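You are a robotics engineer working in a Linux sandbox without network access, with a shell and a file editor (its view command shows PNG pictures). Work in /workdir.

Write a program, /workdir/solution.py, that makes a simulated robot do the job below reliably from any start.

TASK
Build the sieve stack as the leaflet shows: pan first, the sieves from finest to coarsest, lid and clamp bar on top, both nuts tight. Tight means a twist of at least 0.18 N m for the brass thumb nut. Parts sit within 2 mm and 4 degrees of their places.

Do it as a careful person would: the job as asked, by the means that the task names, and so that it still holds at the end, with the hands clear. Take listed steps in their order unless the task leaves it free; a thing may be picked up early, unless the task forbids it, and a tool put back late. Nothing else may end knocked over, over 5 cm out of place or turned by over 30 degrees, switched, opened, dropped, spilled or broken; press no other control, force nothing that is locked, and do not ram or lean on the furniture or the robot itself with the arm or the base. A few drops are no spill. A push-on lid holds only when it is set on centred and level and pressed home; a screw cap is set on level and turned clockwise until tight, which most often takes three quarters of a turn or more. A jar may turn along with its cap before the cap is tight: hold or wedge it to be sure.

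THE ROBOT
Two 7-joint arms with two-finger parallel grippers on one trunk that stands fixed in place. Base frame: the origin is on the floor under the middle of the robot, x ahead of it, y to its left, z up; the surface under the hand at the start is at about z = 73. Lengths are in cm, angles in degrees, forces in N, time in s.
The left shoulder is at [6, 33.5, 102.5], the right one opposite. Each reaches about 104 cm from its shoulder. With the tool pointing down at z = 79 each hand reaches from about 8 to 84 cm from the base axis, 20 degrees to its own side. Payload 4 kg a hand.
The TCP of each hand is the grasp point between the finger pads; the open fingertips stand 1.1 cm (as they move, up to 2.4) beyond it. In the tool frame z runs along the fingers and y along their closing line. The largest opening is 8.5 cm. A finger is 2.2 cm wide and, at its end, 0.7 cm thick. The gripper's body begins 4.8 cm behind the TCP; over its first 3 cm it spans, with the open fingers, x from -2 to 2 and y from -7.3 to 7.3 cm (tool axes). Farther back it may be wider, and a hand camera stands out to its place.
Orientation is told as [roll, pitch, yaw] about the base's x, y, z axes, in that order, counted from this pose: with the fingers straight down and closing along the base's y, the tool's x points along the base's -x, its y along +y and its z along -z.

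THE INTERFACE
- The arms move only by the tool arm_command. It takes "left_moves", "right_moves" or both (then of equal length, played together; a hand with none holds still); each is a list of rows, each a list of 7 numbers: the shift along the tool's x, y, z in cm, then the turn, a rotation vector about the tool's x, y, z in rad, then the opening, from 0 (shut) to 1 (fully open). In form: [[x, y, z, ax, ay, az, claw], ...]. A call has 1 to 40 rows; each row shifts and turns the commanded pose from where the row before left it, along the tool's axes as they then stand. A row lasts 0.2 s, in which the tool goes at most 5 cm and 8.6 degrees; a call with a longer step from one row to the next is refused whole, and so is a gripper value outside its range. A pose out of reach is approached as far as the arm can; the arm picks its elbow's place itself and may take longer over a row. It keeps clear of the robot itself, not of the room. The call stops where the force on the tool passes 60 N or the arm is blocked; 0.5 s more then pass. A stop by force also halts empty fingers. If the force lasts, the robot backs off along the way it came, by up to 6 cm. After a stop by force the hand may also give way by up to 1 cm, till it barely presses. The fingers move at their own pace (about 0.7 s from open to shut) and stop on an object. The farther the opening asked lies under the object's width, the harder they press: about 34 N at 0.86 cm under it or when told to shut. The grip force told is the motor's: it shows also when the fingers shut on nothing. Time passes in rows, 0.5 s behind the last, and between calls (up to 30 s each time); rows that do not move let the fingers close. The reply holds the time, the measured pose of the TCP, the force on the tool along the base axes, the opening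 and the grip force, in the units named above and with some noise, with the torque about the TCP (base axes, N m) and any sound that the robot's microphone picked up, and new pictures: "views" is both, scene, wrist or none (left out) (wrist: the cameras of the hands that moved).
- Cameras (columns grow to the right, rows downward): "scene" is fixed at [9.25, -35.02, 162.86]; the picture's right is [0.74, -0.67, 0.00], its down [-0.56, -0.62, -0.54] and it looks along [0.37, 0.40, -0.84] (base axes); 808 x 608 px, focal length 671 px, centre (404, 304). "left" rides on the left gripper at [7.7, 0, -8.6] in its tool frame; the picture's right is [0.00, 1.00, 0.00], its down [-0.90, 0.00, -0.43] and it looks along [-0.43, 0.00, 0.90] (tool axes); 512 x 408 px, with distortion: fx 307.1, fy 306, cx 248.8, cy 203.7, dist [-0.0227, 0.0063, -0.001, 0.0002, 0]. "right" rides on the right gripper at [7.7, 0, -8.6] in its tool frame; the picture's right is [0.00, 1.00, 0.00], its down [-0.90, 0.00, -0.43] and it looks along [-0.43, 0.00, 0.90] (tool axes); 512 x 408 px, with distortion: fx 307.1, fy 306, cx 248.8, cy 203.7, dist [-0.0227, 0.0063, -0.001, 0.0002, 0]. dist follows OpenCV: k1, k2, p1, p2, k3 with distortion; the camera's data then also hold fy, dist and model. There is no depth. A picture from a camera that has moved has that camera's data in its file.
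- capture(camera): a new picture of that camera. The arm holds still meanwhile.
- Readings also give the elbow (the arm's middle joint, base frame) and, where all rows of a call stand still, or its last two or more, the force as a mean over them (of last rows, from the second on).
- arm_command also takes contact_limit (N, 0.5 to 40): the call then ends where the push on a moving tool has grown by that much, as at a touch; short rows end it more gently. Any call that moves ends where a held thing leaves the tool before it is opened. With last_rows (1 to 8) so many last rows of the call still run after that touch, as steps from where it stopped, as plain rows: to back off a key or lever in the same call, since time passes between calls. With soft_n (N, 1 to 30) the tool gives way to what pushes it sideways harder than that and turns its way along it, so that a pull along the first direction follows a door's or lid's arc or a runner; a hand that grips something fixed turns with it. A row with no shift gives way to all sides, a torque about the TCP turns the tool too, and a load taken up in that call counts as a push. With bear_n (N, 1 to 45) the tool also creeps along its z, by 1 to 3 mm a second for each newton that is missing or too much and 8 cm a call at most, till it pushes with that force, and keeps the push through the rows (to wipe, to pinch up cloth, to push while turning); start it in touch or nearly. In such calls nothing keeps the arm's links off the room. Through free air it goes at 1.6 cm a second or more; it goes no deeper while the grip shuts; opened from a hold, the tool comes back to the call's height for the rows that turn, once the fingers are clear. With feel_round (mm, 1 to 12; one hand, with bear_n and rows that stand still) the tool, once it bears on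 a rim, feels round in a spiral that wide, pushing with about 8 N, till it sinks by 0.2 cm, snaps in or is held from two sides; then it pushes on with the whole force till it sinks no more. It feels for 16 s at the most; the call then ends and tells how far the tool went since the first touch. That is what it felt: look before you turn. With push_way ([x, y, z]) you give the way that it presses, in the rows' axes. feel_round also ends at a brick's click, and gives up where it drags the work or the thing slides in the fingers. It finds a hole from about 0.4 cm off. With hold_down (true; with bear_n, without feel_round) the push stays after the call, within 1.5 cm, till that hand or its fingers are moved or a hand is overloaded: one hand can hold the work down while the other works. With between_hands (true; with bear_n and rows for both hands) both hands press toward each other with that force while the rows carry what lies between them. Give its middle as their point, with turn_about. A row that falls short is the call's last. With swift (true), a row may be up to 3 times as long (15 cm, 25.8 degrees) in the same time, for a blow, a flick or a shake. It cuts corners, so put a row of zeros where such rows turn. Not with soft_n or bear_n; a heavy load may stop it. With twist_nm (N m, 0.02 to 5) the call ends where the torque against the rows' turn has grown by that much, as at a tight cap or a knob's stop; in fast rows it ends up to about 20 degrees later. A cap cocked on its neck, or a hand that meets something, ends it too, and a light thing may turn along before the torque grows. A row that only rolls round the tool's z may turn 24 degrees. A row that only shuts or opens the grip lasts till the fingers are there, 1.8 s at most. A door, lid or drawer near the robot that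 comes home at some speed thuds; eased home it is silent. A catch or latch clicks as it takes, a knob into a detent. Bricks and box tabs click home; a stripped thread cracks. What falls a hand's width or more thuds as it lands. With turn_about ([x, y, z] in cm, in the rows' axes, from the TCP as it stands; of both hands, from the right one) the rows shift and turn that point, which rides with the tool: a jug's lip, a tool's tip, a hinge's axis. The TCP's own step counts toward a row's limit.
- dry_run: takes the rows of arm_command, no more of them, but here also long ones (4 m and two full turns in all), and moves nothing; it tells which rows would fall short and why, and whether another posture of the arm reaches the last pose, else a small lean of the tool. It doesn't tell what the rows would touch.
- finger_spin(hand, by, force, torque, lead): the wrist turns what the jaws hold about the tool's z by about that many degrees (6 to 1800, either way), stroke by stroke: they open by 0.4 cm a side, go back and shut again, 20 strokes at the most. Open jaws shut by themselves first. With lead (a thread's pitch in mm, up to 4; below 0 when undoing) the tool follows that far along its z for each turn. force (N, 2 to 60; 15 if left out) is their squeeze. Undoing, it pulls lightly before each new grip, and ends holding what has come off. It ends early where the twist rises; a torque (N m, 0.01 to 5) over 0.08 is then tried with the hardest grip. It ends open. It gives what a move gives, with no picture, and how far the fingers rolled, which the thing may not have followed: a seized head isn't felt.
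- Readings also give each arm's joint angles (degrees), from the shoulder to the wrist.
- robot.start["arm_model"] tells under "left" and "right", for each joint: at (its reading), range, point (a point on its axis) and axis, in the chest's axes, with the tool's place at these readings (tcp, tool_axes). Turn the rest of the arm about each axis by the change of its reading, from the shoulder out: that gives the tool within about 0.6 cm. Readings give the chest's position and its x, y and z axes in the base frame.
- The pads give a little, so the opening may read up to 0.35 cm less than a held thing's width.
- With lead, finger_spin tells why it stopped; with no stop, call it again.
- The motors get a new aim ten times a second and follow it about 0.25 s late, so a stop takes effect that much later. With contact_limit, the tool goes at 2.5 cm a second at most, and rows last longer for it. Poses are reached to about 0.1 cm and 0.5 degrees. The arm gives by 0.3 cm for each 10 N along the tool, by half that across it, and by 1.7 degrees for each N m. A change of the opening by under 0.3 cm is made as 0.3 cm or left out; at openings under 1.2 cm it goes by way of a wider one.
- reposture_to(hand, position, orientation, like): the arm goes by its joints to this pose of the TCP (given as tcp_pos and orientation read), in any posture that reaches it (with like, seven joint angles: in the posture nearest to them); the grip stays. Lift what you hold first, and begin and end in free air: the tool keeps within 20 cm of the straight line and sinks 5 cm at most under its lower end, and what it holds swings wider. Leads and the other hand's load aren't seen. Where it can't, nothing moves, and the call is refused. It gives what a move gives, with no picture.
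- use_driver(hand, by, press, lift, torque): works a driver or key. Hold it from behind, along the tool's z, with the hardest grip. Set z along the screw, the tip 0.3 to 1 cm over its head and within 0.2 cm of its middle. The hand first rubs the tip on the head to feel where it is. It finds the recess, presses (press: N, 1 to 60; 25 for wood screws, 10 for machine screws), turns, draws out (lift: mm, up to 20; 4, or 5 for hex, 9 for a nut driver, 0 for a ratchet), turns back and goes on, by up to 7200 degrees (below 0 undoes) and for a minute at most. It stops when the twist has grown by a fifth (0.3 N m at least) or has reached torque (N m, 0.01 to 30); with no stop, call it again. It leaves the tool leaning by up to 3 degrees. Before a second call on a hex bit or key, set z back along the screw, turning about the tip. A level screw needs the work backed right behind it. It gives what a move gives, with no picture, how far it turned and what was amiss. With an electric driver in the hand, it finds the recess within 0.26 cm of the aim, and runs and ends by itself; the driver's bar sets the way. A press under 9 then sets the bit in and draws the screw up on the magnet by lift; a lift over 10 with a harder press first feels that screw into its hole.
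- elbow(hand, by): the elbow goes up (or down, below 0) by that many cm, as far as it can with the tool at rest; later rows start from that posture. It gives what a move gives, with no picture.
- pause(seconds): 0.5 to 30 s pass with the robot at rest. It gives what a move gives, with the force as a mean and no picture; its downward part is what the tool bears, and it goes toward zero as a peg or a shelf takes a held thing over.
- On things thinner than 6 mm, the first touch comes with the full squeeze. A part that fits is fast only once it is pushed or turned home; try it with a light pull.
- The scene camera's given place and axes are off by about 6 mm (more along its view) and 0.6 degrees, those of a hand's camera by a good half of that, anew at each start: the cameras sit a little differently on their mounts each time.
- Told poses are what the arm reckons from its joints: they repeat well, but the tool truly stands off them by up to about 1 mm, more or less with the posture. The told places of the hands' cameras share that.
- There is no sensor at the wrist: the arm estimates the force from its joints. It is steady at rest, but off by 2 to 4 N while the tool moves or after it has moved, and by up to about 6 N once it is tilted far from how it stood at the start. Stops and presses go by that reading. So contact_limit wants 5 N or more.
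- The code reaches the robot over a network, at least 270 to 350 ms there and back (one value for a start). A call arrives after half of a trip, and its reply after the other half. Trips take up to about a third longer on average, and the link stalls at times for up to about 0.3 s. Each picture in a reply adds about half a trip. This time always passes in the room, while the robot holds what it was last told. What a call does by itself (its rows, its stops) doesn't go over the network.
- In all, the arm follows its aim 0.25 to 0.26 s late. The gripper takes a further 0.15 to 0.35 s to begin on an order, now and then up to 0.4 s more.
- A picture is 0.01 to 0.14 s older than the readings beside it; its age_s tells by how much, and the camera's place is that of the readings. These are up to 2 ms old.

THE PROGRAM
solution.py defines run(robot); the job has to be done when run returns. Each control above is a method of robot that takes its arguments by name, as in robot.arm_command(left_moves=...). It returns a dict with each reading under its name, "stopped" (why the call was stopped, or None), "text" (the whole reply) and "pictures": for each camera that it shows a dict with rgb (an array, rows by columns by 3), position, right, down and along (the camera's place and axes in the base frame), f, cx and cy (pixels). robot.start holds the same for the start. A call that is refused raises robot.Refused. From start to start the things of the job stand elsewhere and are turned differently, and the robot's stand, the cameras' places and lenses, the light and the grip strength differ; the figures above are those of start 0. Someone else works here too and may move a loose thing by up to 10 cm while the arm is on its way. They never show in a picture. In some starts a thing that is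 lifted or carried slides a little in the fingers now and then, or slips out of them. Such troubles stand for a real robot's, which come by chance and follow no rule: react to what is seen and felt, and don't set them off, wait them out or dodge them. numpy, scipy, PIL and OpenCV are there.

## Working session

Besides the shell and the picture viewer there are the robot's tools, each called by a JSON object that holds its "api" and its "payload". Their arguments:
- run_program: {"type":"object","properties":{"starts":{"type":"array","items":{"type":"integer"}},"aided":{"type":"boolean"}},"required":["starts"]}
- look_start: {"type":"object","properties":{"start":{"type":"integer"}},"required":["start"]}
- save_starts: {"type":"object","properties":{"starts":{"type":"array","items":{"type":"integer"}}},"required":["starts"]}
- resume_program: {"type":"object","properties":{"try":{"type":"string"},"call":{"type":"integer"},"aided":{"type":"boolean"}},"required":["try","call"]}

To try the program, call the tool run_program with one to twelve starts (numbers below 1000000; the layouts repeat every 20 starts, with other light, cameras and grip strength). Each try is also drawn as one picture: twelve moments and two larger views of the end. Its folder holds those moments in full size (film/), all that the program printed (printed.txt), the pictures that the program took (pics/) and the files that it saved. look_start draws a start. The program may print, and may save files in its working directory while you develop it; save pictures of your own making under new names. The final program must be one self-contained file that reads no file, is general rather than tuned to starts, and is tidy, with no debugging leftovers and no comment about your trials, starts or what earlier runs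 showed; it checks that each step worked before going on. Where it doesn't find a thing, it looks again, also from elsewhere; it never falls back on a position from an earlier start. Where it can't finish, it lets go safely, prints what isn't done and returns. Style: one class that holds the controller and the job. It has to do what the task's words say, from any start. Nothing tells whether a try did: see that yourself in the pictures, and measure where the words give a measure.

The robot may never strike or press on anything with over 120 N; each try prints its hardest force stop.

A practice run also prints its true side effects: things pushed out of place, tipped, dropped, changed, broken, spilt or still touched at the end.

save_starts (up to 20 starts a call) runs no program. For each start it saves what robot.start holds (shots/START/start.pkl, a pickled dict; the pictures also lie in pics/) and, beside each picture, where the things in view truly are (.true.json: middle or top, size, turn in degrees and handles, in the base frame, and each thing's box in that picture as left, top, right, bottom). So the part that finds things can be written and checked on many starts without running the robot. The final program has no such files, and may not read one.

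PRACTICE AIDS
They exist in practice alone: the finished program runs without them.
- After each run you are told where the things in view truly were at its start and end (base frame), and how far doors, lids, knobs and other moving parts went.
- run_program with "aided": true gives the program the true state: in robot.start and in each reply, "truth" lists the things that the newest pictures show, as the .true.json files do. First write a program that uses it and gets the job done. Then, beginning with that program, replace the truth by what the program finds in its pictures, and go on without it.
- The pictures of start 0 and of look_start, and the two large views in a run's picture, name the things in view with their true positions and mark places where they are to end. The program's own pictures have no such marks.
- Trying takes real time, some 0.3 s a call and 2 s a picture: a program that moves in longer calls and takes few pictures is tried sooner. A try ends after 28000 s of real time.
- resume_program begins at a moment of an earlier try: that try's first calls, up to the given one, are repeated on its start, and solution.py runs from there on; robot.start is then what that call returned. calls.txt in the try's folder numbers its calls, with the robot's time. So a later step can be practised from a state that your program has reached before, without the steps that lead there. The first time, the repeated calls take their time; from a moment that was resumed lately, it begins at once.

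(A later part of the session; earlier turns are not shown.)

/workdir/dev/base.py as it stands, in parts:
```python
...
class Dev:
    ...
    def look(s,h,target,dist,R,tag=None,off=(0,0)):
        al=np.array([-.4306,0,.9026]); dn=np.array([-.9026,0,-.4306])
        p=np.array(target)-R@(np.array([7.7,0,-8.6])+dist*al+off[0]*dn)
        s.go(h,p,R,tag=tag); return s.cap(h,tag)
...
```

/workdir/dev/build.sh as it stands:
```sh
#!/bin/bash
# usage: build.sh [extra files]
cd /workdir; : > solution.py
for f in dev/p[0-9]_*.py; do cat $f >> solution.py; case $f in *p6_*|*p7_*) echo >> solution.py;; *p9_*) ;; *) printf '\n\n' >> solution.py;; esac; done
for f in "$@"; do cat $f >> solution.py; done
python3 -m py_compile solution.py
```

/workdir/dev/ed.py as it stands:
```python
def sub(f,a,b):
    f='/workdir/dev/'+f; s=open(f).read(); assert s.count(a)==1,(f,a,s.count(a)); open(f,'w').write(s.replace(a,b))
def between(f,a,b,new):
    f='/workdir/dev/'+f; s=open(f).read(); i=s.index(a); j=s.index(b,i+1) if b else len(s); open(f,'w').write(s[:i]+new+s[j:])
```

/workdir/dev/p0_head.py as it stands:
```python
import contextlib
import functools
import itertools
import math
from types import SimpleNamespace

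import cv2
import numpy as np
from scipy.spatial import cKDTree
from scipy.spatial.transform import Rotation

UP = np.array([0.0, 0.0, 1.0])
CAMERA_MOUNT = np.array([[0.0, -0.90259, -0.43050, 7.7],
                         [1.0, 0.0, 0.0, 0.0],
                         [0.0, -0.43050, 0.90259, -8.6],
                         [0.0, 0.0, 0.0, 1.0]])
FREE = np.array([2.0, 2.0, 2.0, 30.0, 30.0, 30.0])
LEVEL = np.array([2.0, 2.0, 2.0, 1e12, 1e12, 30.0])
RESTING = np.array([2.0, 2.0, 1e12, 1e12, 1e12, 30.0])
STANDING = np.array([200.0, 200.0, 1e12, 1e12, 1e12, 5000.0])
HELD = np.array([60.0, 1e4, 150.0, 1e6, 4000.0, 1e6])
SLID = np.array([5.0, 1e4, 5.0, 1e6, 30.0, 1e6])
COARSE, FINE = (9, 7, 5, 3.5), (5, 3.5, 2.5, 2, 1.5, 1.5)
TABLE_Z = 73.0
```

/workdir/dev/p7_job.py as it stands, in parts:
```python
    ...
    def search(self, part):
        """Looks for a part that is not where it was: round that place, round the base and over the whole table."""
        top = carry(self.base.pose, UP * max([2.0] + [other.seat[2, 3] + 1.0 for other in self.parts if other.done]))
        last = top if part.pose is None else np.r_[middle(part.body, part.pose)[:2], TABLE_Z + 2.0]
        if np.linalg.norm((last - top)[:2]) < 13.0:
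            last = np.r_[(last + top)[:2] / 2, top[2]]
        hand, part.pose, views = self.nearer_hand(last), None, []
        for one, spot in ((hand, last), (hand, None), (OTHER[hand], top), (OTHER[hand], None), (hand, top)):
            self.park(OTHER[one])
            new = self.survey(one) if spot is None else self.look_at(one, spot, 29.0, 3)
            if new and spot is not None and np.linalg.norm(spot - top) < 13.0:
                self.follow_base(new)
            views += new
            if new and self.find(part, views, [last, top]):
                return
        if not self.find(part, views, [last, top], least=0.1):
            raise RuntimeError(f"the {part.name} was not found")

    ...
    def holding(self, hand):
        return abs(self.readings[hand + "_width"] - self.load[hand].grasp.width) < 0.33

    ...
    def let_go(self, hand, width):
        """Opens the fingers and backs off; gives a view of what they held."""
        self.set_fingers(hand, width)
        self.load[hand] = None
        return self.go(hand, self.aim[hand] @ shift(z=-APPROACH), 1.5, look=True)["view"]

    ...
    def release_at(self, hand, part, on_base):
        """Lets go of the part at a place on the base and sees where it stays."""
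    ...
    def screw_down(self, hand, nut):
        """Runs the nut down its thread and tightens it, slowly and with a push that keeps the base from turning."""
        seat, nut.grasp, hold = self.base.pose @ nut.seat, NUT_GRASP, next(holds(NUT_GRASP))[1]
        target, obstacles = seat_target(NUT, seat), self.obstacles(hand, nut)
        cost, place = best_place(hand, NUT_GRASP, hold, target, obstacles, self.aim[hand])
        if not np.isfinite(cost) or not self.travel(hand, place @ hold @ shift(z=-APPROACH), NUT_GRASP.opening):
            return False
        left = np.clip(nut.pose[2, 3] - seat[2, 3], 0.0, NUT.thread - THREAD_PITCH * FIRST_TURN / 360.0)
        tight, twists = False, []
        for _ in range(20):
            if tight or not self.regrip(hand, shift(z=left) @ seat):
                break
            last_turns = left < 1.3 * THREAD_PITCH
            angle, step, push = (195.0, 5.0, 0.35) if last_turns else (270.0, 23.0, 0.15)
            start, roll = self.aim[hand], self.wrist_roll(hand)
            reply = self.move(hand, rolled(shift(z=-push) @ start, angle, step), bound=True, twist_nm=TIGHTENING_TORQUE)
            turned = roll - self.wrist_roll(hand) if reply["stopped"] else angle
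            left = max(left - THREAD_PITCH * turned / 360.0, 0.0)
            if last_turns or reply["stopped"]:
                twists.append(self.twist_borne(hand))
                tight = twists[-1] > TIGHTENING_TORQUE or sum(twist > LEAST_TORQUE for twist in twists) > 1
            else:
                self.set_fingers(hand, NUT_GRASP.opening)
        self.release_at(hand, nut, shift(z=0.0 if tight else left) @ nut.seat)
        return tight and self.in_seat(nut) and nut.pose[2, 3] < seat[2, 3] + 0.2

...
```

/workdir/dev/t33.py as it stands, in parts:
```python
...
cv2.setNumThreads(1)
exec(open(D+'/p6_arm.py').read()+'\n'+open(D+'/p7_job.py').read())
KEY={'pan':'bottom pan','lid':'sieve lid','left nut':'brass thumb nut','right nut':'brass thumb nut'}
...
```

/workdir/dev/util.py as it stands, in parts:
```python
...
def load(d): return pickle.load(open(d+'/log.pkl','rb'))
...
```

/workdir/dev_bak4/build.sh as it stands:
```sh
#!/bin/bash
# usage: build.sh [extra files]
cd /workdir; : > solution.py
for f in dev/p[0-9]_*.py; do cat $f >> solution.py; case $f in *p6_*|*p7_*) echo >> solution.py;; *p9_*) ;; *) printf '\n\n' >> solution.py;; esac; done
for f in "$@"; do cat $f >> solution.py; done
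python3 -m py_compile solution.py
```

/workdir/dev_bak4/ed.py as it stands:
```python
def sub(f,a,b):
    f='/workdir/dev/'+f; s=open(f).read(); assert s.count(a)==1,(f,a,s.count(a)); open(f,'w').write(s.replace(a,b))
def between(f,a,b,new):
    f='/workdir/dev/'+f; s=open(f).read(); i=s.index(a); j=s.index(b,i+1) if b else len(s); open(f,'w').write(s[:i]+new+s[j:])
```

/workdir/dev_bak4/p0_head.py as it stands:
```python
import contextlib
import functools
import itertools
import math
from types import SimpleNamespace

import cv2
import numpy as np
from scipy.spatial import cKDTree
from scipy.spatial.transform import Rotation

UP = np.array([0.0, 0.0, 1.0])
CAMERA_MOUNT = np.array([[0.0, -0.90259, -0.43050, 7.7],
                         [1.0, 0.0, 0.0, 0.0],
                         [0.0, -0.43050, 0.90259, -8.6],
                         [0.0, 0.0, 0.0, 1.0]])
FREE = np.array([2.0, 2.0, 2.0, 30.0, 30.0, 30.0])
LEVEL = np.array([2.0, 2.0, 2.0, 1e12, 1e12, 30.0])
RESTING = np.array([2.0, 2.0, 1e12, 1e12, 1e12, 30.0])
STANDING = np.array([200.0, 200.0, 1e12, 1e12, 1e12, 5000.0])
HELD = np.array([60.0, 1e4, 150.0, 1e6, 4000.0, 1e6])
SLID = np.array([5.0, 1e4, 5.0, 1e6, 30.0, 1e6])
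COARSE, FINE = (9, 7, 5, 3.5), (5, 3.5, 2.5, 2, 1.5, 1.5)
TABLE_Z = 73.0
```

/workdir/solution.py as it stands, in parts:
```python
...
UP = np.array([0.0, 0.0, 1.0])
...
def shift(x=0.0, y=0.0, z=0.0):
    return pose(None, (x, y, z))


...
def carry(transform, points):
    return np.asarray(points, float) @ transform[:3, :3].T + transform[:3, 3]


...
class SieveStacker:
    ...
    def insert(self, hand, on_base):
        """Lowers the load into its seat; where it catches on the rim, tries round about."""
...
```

```bash
cd /workdir && python3 - <<'EOF'
import sys; sys.path.insert(0,'dev')
from ed import *
f='p0_head.py'
sub(f,"import contextlib\n",'''"""Builds the sieve stack: pan, sieves from finest to coarsest, lid, clamp bar and two tight thumb nuts.

The hand cameras are calibrated on the base. Each part is found by its colour and by fitting its edges to the
pictures, is watched while it is taken and carried, and is looked at again in its seat. A part that was moved or
has slipped is searched for and taken anew. Lengths are in cm, poses are 4 x 4 transforms in the base frame.
"""
import contextlib
''')
sub(f,"FREE = np.array","""
# How stiffly a fit keeps to its first guess, along and about x, y and z; and how far, in pixels, its rounds look.
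FREE = np.array""")
sub(f,"TABLE_Z = 73.0\n","")
sub(f,"UP = np.array([0.0, 0.0, 1.0])\n","UP = np.array([0.0, 0.0, 1.0])\nTABLE_Z = 73.0\n")
EOF
dev/build.sh && awk 'length>120' solution.py | wc -l; wc -l solution.py; python3 -m pyflakes solution.py 2>&1 | head; grep -n "open(\|pickle\|truth\|print(" solution.py; grep -n "#" solution.py | grep -v "# -----" | cut -c1-150; grep -c "^class " solution.py; python3 - <<'EOF'
import ast,re
s=open('/workdir/solution.py').read(); t=ast.parse(s)
names=[n.name for n in ast.walk(t) if isinstance(n,ast.FunctionDef)]+[x.id for n in t.body if isinstance(n,ast.Assign) for tg in n.targets for x in ast.walk(tg) if isinstance(x,ast.Name)]
print([n for n in names if len(re.findall(r'\b'+n+r'\b',s))<2])
EOF
cp solution.py final_v1.py
```

```text
0
1856 solution.py
python3.13: No module named pyflakes
1842:            print(f"Stopped: {trouble}.")
1845:        print("Not done: " + ", ".join(missing) + "." if missing else "The stack is built and both nuts are tight.")
25:# How stiffly a fit keeps to its first guess, along and about x, y and z; and how far, in pixels, its rounds look.
418:# The loose parts.
419:#   paint    points on the faces that have its colour
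420:#   leans    the ways it mostly lies, as (degrees, in how many directions)
421:#   grasps   the grasp in which it is fitted, then those for a part that has fallen badly
422:#   rests    the leans at which it may be let go, with their costs: under 90 it rights itself, at 90 it lies on
423:#            its side, and beyond that it stays upside down, to be taken again where there is room
424:#   entry    how far it goes down into its seat; play: how far off it may be and still go in
425:#   thread   how far it is then screwed down
461:# The stack from the bottom up: each part's name, shape, colour, and its place in the frame of the base.
473:# Log ratios red/green and blue/green, counted from those of the wooden table.
1
['__init__']
```

{"api": "run_program", "payload": {"starts": [200,202,204,209,213,215,217,218,201,203,207,211]}}

```text
start 200: the program ran to its end; ended at 860 s after 368 calls; force stops 0; side effects: none; picture: runs/019_start200/film.png
truly, at the start (base frame, cm): bottom pan middle [43.0, -18.4, 75.7], turned 19.0 degrees; finest sieve middle [61.9, 19.2, 75.7], turned 8.0 degrees; fine sieve middle [44.4, -30.5, 75.7], turned 107.0 degrees; medium sieve middle [52.3, 38.3, 75.7], turned -161.0 degrees; coarse sieve middle [45.5, 21.5, 75.7], turned -75.0 degrees; sieve lid middle [56.1, -21.2, 75.2], turned 59.0 degrees; clamp bar middle [61.4, 1.8, 74.6], turned -55.0 degrees; brass thumb nut middle [64.9, 29.9, 74.5], turned 148.0 degrees; brass thumb nut middle [65.6, -31.3, 74.5], turned 82.0 degrees; grader base middle [48.5, 4.0, 83.9], turned -90.0 degrees; sieves board middle [51.5, 4.0, 73.5], turned -90.0 degrees
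truly, at the end (base frame, cm): bottom pan middle [48.5, 4.1, 77.2], turned 32.0 degrees; finest sieve middle [48.5, 4.0, 79.9], turned -5.0 degrees; fine sieve middle [48.5, 4.0, 82.6], turned 136.0 degrees; medium sieve middle [48.4, 4.0, 85.3], turned 168.0 degrees; coarse sieve middle [48.5, 4.0, 88.0], turned -90.0 degrees; sieve lid middle [48.6, 3.9, 90.2], turned 89.0 degrees; clamp bar middle [48.5, 3.9, 92.1], turned -90.0 degrees; brass thumb nut middle [48.5, 10.4, 93.7], turned 104.0 degrees; brass thumb nut middle [48.5, -2.4, 93.7], turned -139.0 degrees; grader base middle [48.5, 4.0, 83.9], turned -90.0 degrees; sieves board middle [51.5, 4.0, 73.5], turned -90.0 degrees
The stack is built and both nuts are tight.

start 202: the program ran to its end; ended at 749 s after 320 calls; force stops 0; side effects: none; picture: runs/019_start202/film.png
truly, at the start (base frame, cm): bottom pan middle [50.2, -23.1, 75.5], turned -3.0 degrees; finest sieve middle [66.6, 32.3, 75.7], turned 99.0 degrees; fine sieve middle [67.2, -21.5, 75.7], turned 155.0 degrees; medium sieve middle [60.3, 52.1, 75.3], turned -59.0 degrees; coarse sieve middle [50.5, 31.5, 75.7], turned -75.0 degrees; sieve lid middle [67.8, -1.0, 75.2], turned 166.0 degrees; clamp bar middle [65.0, 14.0, 74.6], turned -90.0 degrees; brass thumb nut middle [66.7, 41.3, 75.0], turned -115.0 degrees; brass thumb nut middle [64.8, -12.0, 75.0], turned -155.0 degrees; grader base middle [53.5, 14.0, 83.9], turned -90.0 degrees; sieves board middle [56.5, 14.0, 73.5], turned -90.0 degrees; sieve stack leaflet middle [86.2, 5.7, 86.3], turned -83.0 degrees
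truly, at the end (base frame, cm): bottom pan middle [53.5, 14.1, 77.2], turned 43.0 degrees; finest sieve middle [53.5, 14.1, 79.9], turned 68.0 degrees; fine sieve middle [53.5, 14.0, 82.6], turned -174.0 degrees; medium sieve middle [53.5, 14.1, 85.3], turned -110.0 degrees; coarse sieve middle [53.5, 14.1, 88.0], turned -90.0 degrees; sieve lid middle [53.5, 14.1, 90.2], turned -179.0 degrees; clamp bar middle [53.5, 14.1, 92.1], turned -90.0 degrees; brass thumb nut middle [53.5, 20.5, 93.7], turned -147.0 degrees; brass thumb nut middle [53.5, 7.7, 93.7], turned -170.0 degrees; grader base middle [53.5, 14.1, 83.9], turned -90.0 degrees
The stack is built and both nuts are tight.

start 204: the program ran to its end; ended at 802 s after 350 calls; force stops 0; side effects: none; picture: runs/019_start204/film.png
truly, at the start (base frame, cm): bottom pan middle [47.7, -12.6, 75.7], turned 47.0 degrees; finest sieve middle [68.3, 23.3, 75.7], turned -113.0 degrees; fine sieve middle [43.4, -31.1, 75.5], turned -41.0 degrees; medium sieve middle [50.8, 38.0, 75.7], turned 119.0 degrees; coarse sieve middle [44.9, 25.5, 75.7], turned 150.0 degrees; sieve lid middle [68.2, -16.6, 75.2], turned 5.0 degrees; clamp bar middle [68.9, 1.7, 74.5], turned 105.0 degrees; brass thumb nut middle [59.8, 39.5, 75.0], turned -74.0 degrees; brass thumb nut middle [57.7, -34.1, 74.5], turned 12.0 degrees; grader base middle [53.5, 4.0, 83.9], turned -90.0 degrees; sieves board middle [56.5, 4.0, 73.5], turned -90.0 degrees
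truly, at the end (base frame, cm): bottom pan middle [53.6, 4.0, 77.2], turned 62.0 degrees; finest sieve middle [53.6, 4.0, 79.9], turned -143.0 degrees; fine sieve middle [53.5, 4.0, 82.6], turned -23.0 degrees; medium sieve middle [53.5, 4.0, 85.3], turned 89.0 degrees; coarse sieve middle [53.6, 4.0, 88.0], turned 136.0 degrees; sieve lid middle [53.6, 4.0, 90.2], turned 20.0 degrees; clamp bar middle [53.6, 4.0, 92.1], turned 90.0 degrees; brass thumb nut middle [53.5, 10.4, 93.7], turned -106.0 degrees; brass thumb nut middle [53.5, -2.4, 93.7], turned 132.0 degrees; grader base middle [53.5, 4.0, 83.9], turned -90.0 degrees
The stack is built and both nuts are tight.

start 209: the program ran to its end; ended at 938 s after 379 calls; force stops 0; side effects: none; picture: runs/019_start209/film.png
truly, at the start (base frame, cm): bottom pan middle [57.3, -6.1, 75.7], turned -76.0 degrees; finest sieve middle [48.6, 24.7, 75.5], turned 105.0 degrees; fine sieve middle [50.9, -19.3, 75.7], turned -60.0 degrees; medium sieve middle [66.8, 46.6, 75.4], turned 86.0 degrees; coarse sieve middle [50.7, 38.3, 75.7], turned 106.0 degrees; sieve lid middle [70.0, -8.0, 75.2], turned -18.0 degrees; clamp bar middle [70.0, 9.0, 74.6], turned -90.0 degrees; brass thumb nut middle [75.5, 35.5, 74.5], turned 85.0 degrees; brass thumb nut middle [60.5, -18.0, 75.0], turned 164.0 degrees; grader base middle [58.5, 9.0, 83.9], turned -90.0 degrees; sieves board middle [61.5, 9.0, 73.5], turned -90.0 degrees
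truly, at the end (base frame, cm): bottom pan middle [58.5, 9.1, 77.2], turned -74.0 degrees; finest sieve middle [58.6, 9.1, 79.9], turned 134.0 degrees; fine sieve middle [58.6, 9.1, 82.6], turned -44.0 degrees; medium sieve middle [58.6, 9.1, 85.3], turned 41.0 degrees; coarse sieve middle [58.6, 9.1, 88.0], turned 78.0 degrees; sieve lid middle [58.6, 9.1, 90.2], turned -3.0 degrees; clamp bar middle [58.6, 9.1, 92.1], turned -90.0 degrees; brass thumb nut middle [58.5, 15.5, 93.7], turned -170.0 degrees; brass thumb nut middle [58.5, 2.7, 93.7], turned 157.0 degrees; grader base middle [58.5, 9.1, 83.9], turned -90.0 degrees
The stack is built and both nuts are tight.

start 213: the program ran to its end; ended at 730 s after 315 calls; force stops 0; side effects: none; picture: runs/019_start213/film.png
truly, at the start (base frame, cm): bottom pan middle [33.9, -12.6, 75.6], turned -156.0 degrees; finest sieve middle [58.3, 18.9, 75.7], turned 5.0 degrees; fine sieve middle [59.4, -28.3, 75.5], turned -32.0 degrees; medium sieve middle [36.2, 32.9, 75.7], turned 24.0 degrees; coarse sieve middle [40.5, 21.5, 75.7], turned -75.0 degrees; sieve lid middle [56.7, -16.4, 75.2], turned 79.0 degrees; clamp bar middle [58.4, 0.6, 74.6], turned 137.0 degrees; brass thumb nut middle [53.5, 36.7, 75.0], turned -23.0 degrees; brass thumb nut middle [50.2, -30.6, 75.0], turned -75.0 degrees; grader base middle [43.5, 4.0, 83.9], turned -90.0 degrees; sieves board middle [46.5, 4.0, 73.5], turned -90.0 degrees; sieve stack leaflet middle [78.8, -1.0, 86.3], turned -86.0 degrees
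truly, at the end (base frame, cm): bottom pan middle [43.5, 4.1, 77.2], turned 115.0 degrees; finest sieve middle [43.5, 4.0, 79.9], turned -25.0 degrees; fine sieve middle [43.5, 4.0, 82.6], turned 12.0 degrees; medium sieve middle [43.5, 4.1, 85.3], turned 9.0 degrees; coarse sieve middle [43.5, 4.1, 88.0], turned -89.0 degrees; sieve lid middle [43.5, 4.1, 90.2], turned 109.0 degrees; clamp bar middle [43.5, 4.1, 92.1], turned 90.0 degrees; brass thumb nut middle [43.5, 10.4, 93.7], turned -42.0 degrees; brass thumb nut middle [43.5, -2.4, 93.7], turned -64.0 degrees; grader base middle [43.5, 4.0, 83.9], turned -90.0 degrees; sieves board middle [46.5, 4.0, 73.5], turned -90.0 degrees
The stack is built and both nuts are tight.

start 215: the program ran to its end; ended at 841 s after 353 calls; force stops 0; side effects: none; picture: runs/019_start215/film.png
truly, at the start (base frame, cm): bottom pan middle [60.9, -6.8, 75.7], turned 25.0 degrees; finest sieve middle [62.4, 32.7, 75.7], turned -132.0 degrees; fine sieve middle [58.9, -22.6, 75.7], turned 13.0 degrees; medium sieve middle [64.5, 46.2, 75.5], turned -113.0 degrees; coarse sieve middle [50.3, 27.1, 75.7], turned 13.0 degrees; sieve lid middle [74.7, -6.7, 75.0], turned -150.0 degrees; clamp bar middle [73.6, 13.4, 74.6], turned -56.0 degrees; brass thumb nut middle [74.7, 37.1, 74.5], turned -27.0 degrees; brass thumb nut middle [72.3, -17.6, 75.0], turned 30.0 degrees; grader base middle [58.5, 9.0, 83.9], turned -90.0 degrees; sieves board middle [61.5, 9.0, 73.5], turned -90.0 degrees
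truly, at the end (base frame, cm): bottom pan middle [58.5, 9.0, 77.2], turned 10.0 degrees; finest sieve middle [58.4, 9.0, 79.9], turned -131.0 degrees; fine sieve middle [58.4, 9.0, 82.6], turned 27.0 degrees; sieve lid middle [58.4, 8.9, 90.2], turned -166.0 degrees; clamp bar middle [58.3, 9.0, 92.1], turned -90.0 degrees; brass thumb nut middle [58.4, 15.4, 93.7], turned -78.0 degrees; brass thumb nut middle [58.4, 2.6, 93.7], turned 27.0 degrees; grader base middle [58.4, 9.0, 83.9], turned -90.0 degrees
The stack is built and both nuts are tight.

start 217: the program ran to its end; ended at 814 s after 359 calls; force stops 0; side effects: none; picture: runs/019_start217/film.png
truly, at the start (base frame, cm): bottom pan middle [40.5, -13.5, 75.7], turned -90.0 degrees; finest sieve middle [54.6, 20.6, 75.7], turned -57.0 degrees; fine sieve middle [35.0, -24.4, 75.7], turned 23.0 degrees; medium sieve middle [44.9, 42.9, 75.2], turned 14.0 degrees; coarse sieve middle [36.4, 21.9, 75.7], turned -85.0 degrees; sieve lid middle [54.6, -29.6, 75.2], turned -27.0 degrees; clamp bar middle [55.0, 4.0, 74.6], turned -90.0 degrees; brass thumb nut middle [56.6, 38.5, 75.0], turned 9.0 degrees; brass thumb nut middle [44.8, -24.1, 75.0], turned 101.0 degrees; grader base middle [43.5, 4.0, 83.9], turned -90.0 degrees; sieves board middle [46.5, 4.0, 73.5], turned -90.0 degrees; sieve stack leaflet middle [78.1, 2.9, 86.3], turned -104.0 degrees
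truly, at the end (base frame, cm): bottom pan middle [43.5, 4.0, 77.2], turned -87.0 degrees; finest sieve middle [43.5, 4.0, 79.9], turned -64.0 degrees; fine sieve middle [43.5, 3.9, 82.6], turned 39.0 degrees; medium sieve middle [43.5, 3.9, 85.3], turned -46.0 degrees; coarse sieve middle [43.4, 4.0, 88.0], turned -86.0 degrees; sieve lid middle [43.4, 4.0, 90.2], turned 3.0 degrees; clamp bar middle [43.5, 3.9, 92.1], turned -90.0 degrees; brass thumb nut middle [43.5, 10.4, 93.7], turned -59.0 degrees; brass thumb nut middle [43.5, -2.4, 93.7], turned 96.0 degrees; grader base middle [43.5, 4.0, 83.9], turned -90.0 degrees; sieves board middle [46.5, 4.0, 73.5], turned -90.0 degrees
The stack is built and both nuts are tight.

start 218: the program ran to its end; ended at 796 s after 333 calls; force stops 0; side effects: none; picture: runs/019_start218/film.png
truly, at the start (base frame, cm): bottom pan middle [50.5, -23.5, 75.7], turned -90.0 degrees; finest sieve middle [45.8, 30.6, 75.6], turned -176.0 degrees; fine sieve middle [46.7, -35.2, 75.7], turned 85.0 degrees; medium sieve middle [60.3, 31.1, 75.5], turned -75.0 degrees; coarse sieve middle [47.6, 12.2, 75.7], turned 4.0 degrees; sieve lid middle [59.2, -41.4, 75.2], turned 124.0 degrees; clamp bar middle [67.5, -3.8, 74.6], turned -117.0 degrees; brass thumb nut middle [59.8, 19.6, 75.0], turned 79.0 degrees; brass thumb nut middle [69.8, -22.7, 74.5], turned 154.0 degrees; grader base middle [53.5, -6.0, 83.9], turned -90.0 degrees; sieves board middle [56.5, -6.0, 73.5], turned -90.0 degrees
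truly, at the end (base frame, cm): bottom pan middle [53.6, -6.0, 77.2], turned -75.0 degrees; finest sieve middle [53.5, -6.1, 79.9], turned 123.0 degrees; fine sieve middle [53.5, -6.0, 82.6], turned 115.0 degrees; medium sieve middle [53.5, -6.0, 85.3], turned -132.0 degrees; coarse sieve middle [53.5, -6.0, 88.0], turned 3.0 degrees; sieve lid middle [53.5, -6.0, 90.2], turned 158.0 degrees; clamp bar middle [53.6, -6.0, 92.1], turned -90.0 degrees; brass thumb nut middle [53.6, 0.4, 93.7], turned 45.0 degrees; brass thumb nut middle [53.6, -12.4, 93.7], turned 159.0 degrees; grader base middle [53.6, -6.0, 83.9], turned -90.0 degrees
The stack is built and both nuts are tight.

start 201: the program ran to its end; ended at 773 s after 331 calls; force stops 0; side effects: none; picture: runs/019_start201/film.png
truly, at the start (base frame, cm): bottom pan middle [52.3, -36.6, 75.7], turned 81.0 degrees; finest sieve middle [51.1, 21.5, 75.7], turned 147.0 degrees; fine sieve middle [36.9, -33.8, 75.7], turned -3.0 degrees; medium sieve middle [36.4, 36.5, 75.4], turned 67.0 degrees; coarse sieve middle [38.5, 14.2, 75.7], turned -98.0 degrees; sieve lid middle [58.1, -20.3, 75.2], turned 92.0 degrees; clamp bar middle [58.3, -3.6, 74.6], turned 96.0 degrees; brass thumb nut middle [38.8, 27.7, 75.0], turned 80.0 degrees; brass thumb nut middle [50.6, -23.0, 75.0], turned 89.0 degrees; grader base middle [43.5, -1.0, 83.9], turned -90.0 degrees; sieves board middle [46.5, -1.0, 73.5], turned -90.0 degrees; sieve stack leaflet middle [76.7, -5.1, 86.3], turned -83.0 degrees
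truly, at the end (base frame, cm): bottom pan middle [43.5, -1.0, 77.2], turned 126.0 degrees; finest sieve middle [43.5, -0.9, 79.9], turned 117.0 degrees; fine sieve middle [43.5, -0.9, 82.6], turned 29.0 degrees; medium sieve middle [43.5, -0.9, 85.3], turned -3.0 degrees; coarse sieve middle [43.5, -0.9, 88.0], turned -97.0 degrees; sieve lid middle [43.5, -0.9, 90.2], turned 121.0 degrees; clamp bar middle [43.5, -1.1, 92.1], turned 89.0 degrees; brass thumb nut middle [43.5, 5.4, 93.7], turned 67.0 degrees; brass thumb nut middle [43.5, -7.4, 93.7], turned 85.0 degrees; grader base middle [43.5, -1.0, 83.9], turned -90.0 degrees; sieves board middle [46.5, -1.0, 73.5], turned -90.0 degrees
The stack is built and both nuts are tight.

start 203: the program ran to its end; ended at 777 s after 314 calls; force stops 0; side effects: none; picture: runs/019_start203/film.png
truly, at the start (base frame, cm): bottom pan middle [50.5, -20.0, 75.7], turned -87.0 degrees; finest sieve middle [71.1, 19.3, 75.7], turned -76.0 degrees; fine sieve middle [54.5, -34.0, 75.7], turned -26.0 degrees; medium sieve middle [63.3, 37.1, 75.3], turned -19.0 degrees; coarse sieve middle [56.6, 17.6, 75.7], turned 92.0 degrees; sieve lid middle [63.4, -21.1, 75.2], turned -108.0 degrees; clamp bar middle [71.3, -4.6, 74.6], turned -113.0 degrees; brass thumb nut middle [59.9, 25.2, 75.0], turned -169.0 degrees; brass thumb nut middle [72.1, -27.6, 75.0], turned 161.0 degrees; grader base middle [58.5, -1.0, 83.9], turned -90.0 degrees; sieves board middle [61.5, -1.0, 73.5], turned -90.0 degrees
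truly, at the end (base frame, cm): bottom pan middle [58.5, -1.0, 77.2], turned -88.0 degrees; finest sieve middle [58.4, -0.9, 79.9], turned -91.0 degrees; fine sieve middle [58.4, -1.0, 82.6], turned 4.0 degrees; medium sieve middle [58.5, -1.0, 85.3], turned -64.0 degrees; coarse sieve middle [58.4, -1.0, 88.0], turned 107.0 degrees; sieve lid middle [58.4, -1.0, 90.2], turned -93.0 degrees; clamp bar middle [58.5, -1.0, 92.1], turned -90.0 degrees; brass thumb nut middle [58.5, 5.4, 93.7], turned 163.0 degrees; brass thumb nut middle [58.5, -7.4, 93.7], turned 160.0 degrees; grader base middle [58.5, -1.0, 83.9], turned -90.0 degrees
The stack is built and both nuts are tight.

start 207: the program ran to its end; ended at 872 s after 369 calls; force stops 0; side effects: none; picture: runs/019_start207/film.png
truly, at the start (base frame, cm): bottom pan middle [57.0, -25.6, 75.7], turned 124.0 degrees; finest sieve middle [57.6, 29.2, 75.7], turned -178.0 degrees; fine sieve middle [39.0, -11.4, 75.6], turned 84.0 degrees; medium sieve middle [47.0, 46.4, 75.4], turned 124.0 degrees; coarse sieve middle [38.2, 32.4, 75.4], turned 149.0 degrees; sieve lid middle [53.0, -7.2, 75.2], turned -7.0 degrees; clamp bar middle [60.0, 9.0, 74.6], turned -90.0 degrees; brass thumb nut middle [57.8, 40.3, 75.0], turned -73.0 degrees; brass thumb nut middle [41.5, -27.9, 74.6], turned 72.0 degrees; grader base middle [48.5, 9.0, 83.9], turned -90.0 degrees; sieves board middle [51.5, 9.0, 73.5], turned -90.0 degrees
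truly, at the end (base frame, cm): bottom pan middle [48.6, 9.2, 77.2], turned 152.0 degrees; finest sieve middle [48.6, 9.1, 79.9], turned 154.0 degrees; fine sieve middle [48.6, 9.1, 82.6], turned 25.0 degrees; medium sieve middle [48.5, 9.0, 85.3], turned 64.0 degrees; coarse sieve middle [48.5, 9.1, 88.0], turned 166.0 degrees; sieve lid middle [48.5, 9.2, 90.2], turned 9.0 degrees; clamp bar middle [48.5, 9.1, 92.1], turned -90.0 degrees; brass thumb nut middle [48.5, 15.5, 93.7], turned -122.0 degrees; brass thumb nut middle [48.6, 2.7, 93.7], turned 163.0 degrees; grader base middle [48.5, 9.1, 83.9], turned -90.0 degrees; sieves board middle [51.5, 9.1, 73.5], turned -90.0 degrees
The stack is built and both nuts are tight.

start 211: the program ran to its end; ended at 737 s after 292 calls; force stops 0; side effects: none; picture: runs/019_start211/film.png
truly, at the start (base frame, cm): bottom pan middle [52.4, -25.4, 75.7], turned -88.0 degrees; finest sieve middle [64.5, 11.7, 75.7], turned 24.0 degrees; fine sieve middle [53.2, -37.8, 75.7], turned -166.0 degrees; medium sieve middle [70.6, 26.2, 75.7], turned 128.0 degrees; coarse sieve middle [50.6, 11.1, 75.7], turned 80.0 degrees; sieve lid middle [66.3, -28.5, 75.2], turned -166.0 degrees; clamp bar middle [73.3, -10.0, 74.6], turned -118.0 degrees; brass thumb nut middle [54.8, 32.3, 74.0], turned -155.0 degrees; brass thumb nut middle [69.7, -36.8, 75.0], turned -73.0 degrees; grader base middle [58.5, -6.0, 83.9], turned -90.0 degrees; sieves board middle [61.5, -6.0, 73.5], turned -90.0 degrees
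truly, at the end (base frame, cm): bottom pan middle [58.5, -6.0, 77.2], turned -72.0 degrees; finest sieve middle [58.5, -6.1, 79.9], turned 10.0 degrees; fine sieve middle [58.5, -6.1, 82.6], turned -135.0 degrees; medium sieve middle [58.5, -6.0, 85.3], turned 99.0 degrees; coarse sieve middle [58.5, -6.0, 88.0], turned 81.0 degrees; sieve lid middle [58.5, -6.0, 90.2], turned -151.0 degrees; clamp bar middle [58.4, -6.0, 92.1], turned -90.0 degrees; brass thumb nut middle [58.5, 0.4, 93.7], turned 160.0 degrees; brass thumb nut middle [58.5, -12.4, 93.7], turned -63.0 degrees; grader base middle [58.5, -6.0, 83.9], turned -90.0 degrees
The stack is built and both nuts are tight.
```

View /workdir/runs/019_start215/film.png

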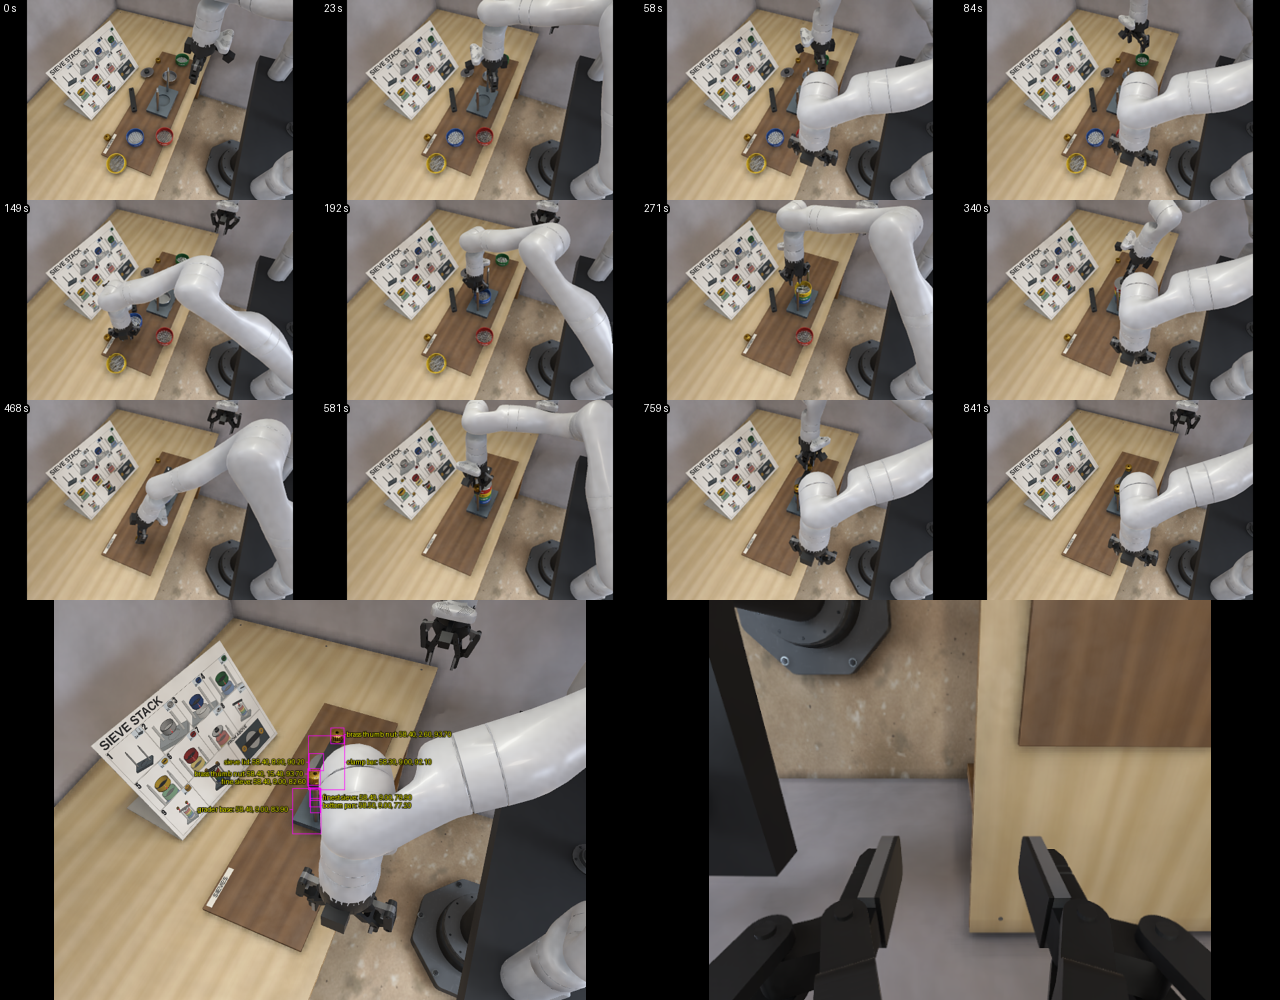

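```bash
cd /workdir; ls runs/019_start215; head -c 600 runs/019_start215/calls.txt; echo; for d in runs/019_*; do echo -n "$d $(grep -c 'left the tool' $d/calls.txt) $(grep -ci 'thud\|crack' $d/calls.txt) $(grep -c 'leant' $d/calls.txt); "; done
```

```text
calls.txt
film
film.png
pics
printed.txt
solution.py
1 0.2 s dry_run
2 2.0 s arm_command
3 3.4 s dry_run
4 5.2 s arm_command
5 6.7 s dry_run
6 7.9 s arm_command
7 9.2 s arm_command
8 10.4 s arm_command
9 11.6 s arm_command
10 11.9 s dry_run
11 13.9 s arm_command
12 14.4 s dry_run
13 17.0 s arm_command
14 17.5 s dry_run
15 20.1 s arm_command
16 20.6 s dry_run
17 23.2 s arm_command
18 23.7 s dry_run
19 28.9 s arm_command
20 29.4 s dry_run
21 31.4 s arm_command
22 31.9 s dry_run
23 34.4 s arm_command
24 35.2 s dry_run
25 37.2 s arm_command
26 37.7 s dry_run
27 39.9 s arm_command
28 40.4 s dry_run
29 42.8 s arm_command
30 43.3 s dry_run
31 45.5 s ar
runs/019_start200 0 0 0; runs/019_start201 0 0 0; runs/019_start202 0 0 0; runs/019_start203 0 0 0; runs/019_start204 0 0 0; runs/019_start207 0 0 0; runs/019_start209 0 0 0; runs/019_start211 0 0 0; runs/019_start213 0 0 0; runs/019_start215 0 0 0; runs/019_start217 0 0 0; runs/019_start218 0 0 0; 
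```

```bash
cd /workdir && python3 - <<'EOF'
import sys; sys.path.insert(0,'dev')
from ed import *
f='p7_job.py'
sub(f,'''        """Opens the fingers and backs off; gives a view of what they held."""
''','''        """Opens the fingers and backs off; gives a view of what they held."""
        if self.load[hand] and not self.holding(hand):
            print(f"The {self.load[hand].name} has slipped from the fingers.")
''')
sub(f,'''        top = carry(self.base.pose, UP * max(''','''        print(f"Looking for the {part.name}.")
        top = carry(self.base.pose, UP * max(''')
sub(f,'''        self.release_at(hand, nut, shift(z=0.0 if tight else left) @ nut.seat)
''','''        print(f"The {nut.name} bears a twist of {max(twists, default=0.0):.2f} N m.")
        self.release_at(hand, nut, shift(z=0.0 if tight else left) @ nut.seat)
''')
EOF
dev/build.sh; grep -n "def let_go" -A9 solution.py; ls runs/019_start215/pics | tail -12 | tr '\n' ' '; python3 - <<'EOF'
import glob,cv2,numpy as np
F=sorted(glob.glob('/workdir/runs/019_start215/pics/*.png')+glob.glob('/workdir/runs/019_start215/pics/*.jpg'))[-2:]
print(F); cv2.imwrite('/workdir/view/a.png',np.hstack([cv2.imread(f) for f in F]))
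EOF
```

```text
1610:    def let_go(self, hand, width):
1611-        """Opens the fingers and backs off; gives a view of what they held."""
1612-        if self.load[hand] and not self.holding(hand):
1613-            print(f"The {self.load[hand].name} has slipped from the fingers.")
1614-        self.set_fingers(hand, width)
1615-        self.load[hand] = None
1616-        return self.go(hand, self.aim[hand] @ shift(z=-APPROACH), 1.5, look=True)["view"]
1617-
1618-    def place_for(self, hand, target):
1619-        """The cost and the pose of the best of the target's places for the load."""
348_right.json 348_right.png 350_right.json 350_right.png 354_right.json 354_right.png 394_right.json 394_right.png 399_left.json 399_left.png 401_left.json 401_left.png ['/workdir/runs/019_start215/pics/399_left.png', '/workdir/runs/019_start215/pics/401_left.png']
```

View /workdir/view/a.png

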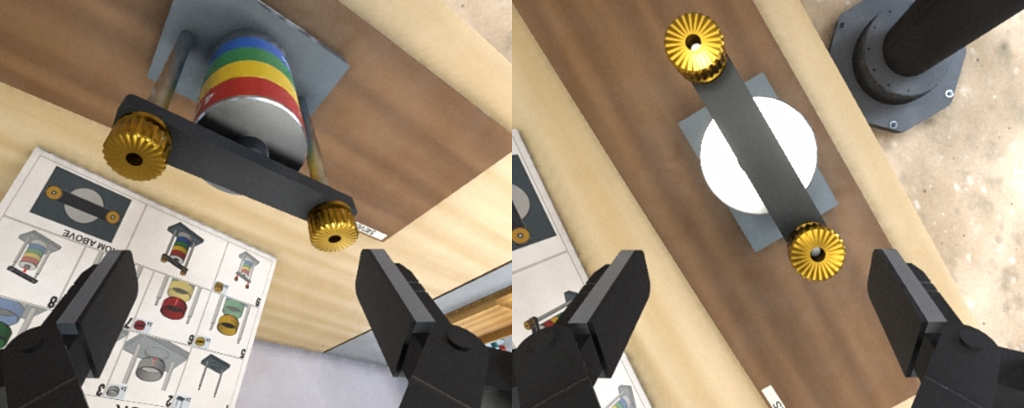

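```bash
cd /workdir && cp solution.py final_v2.py
```

```text
(no output)
```

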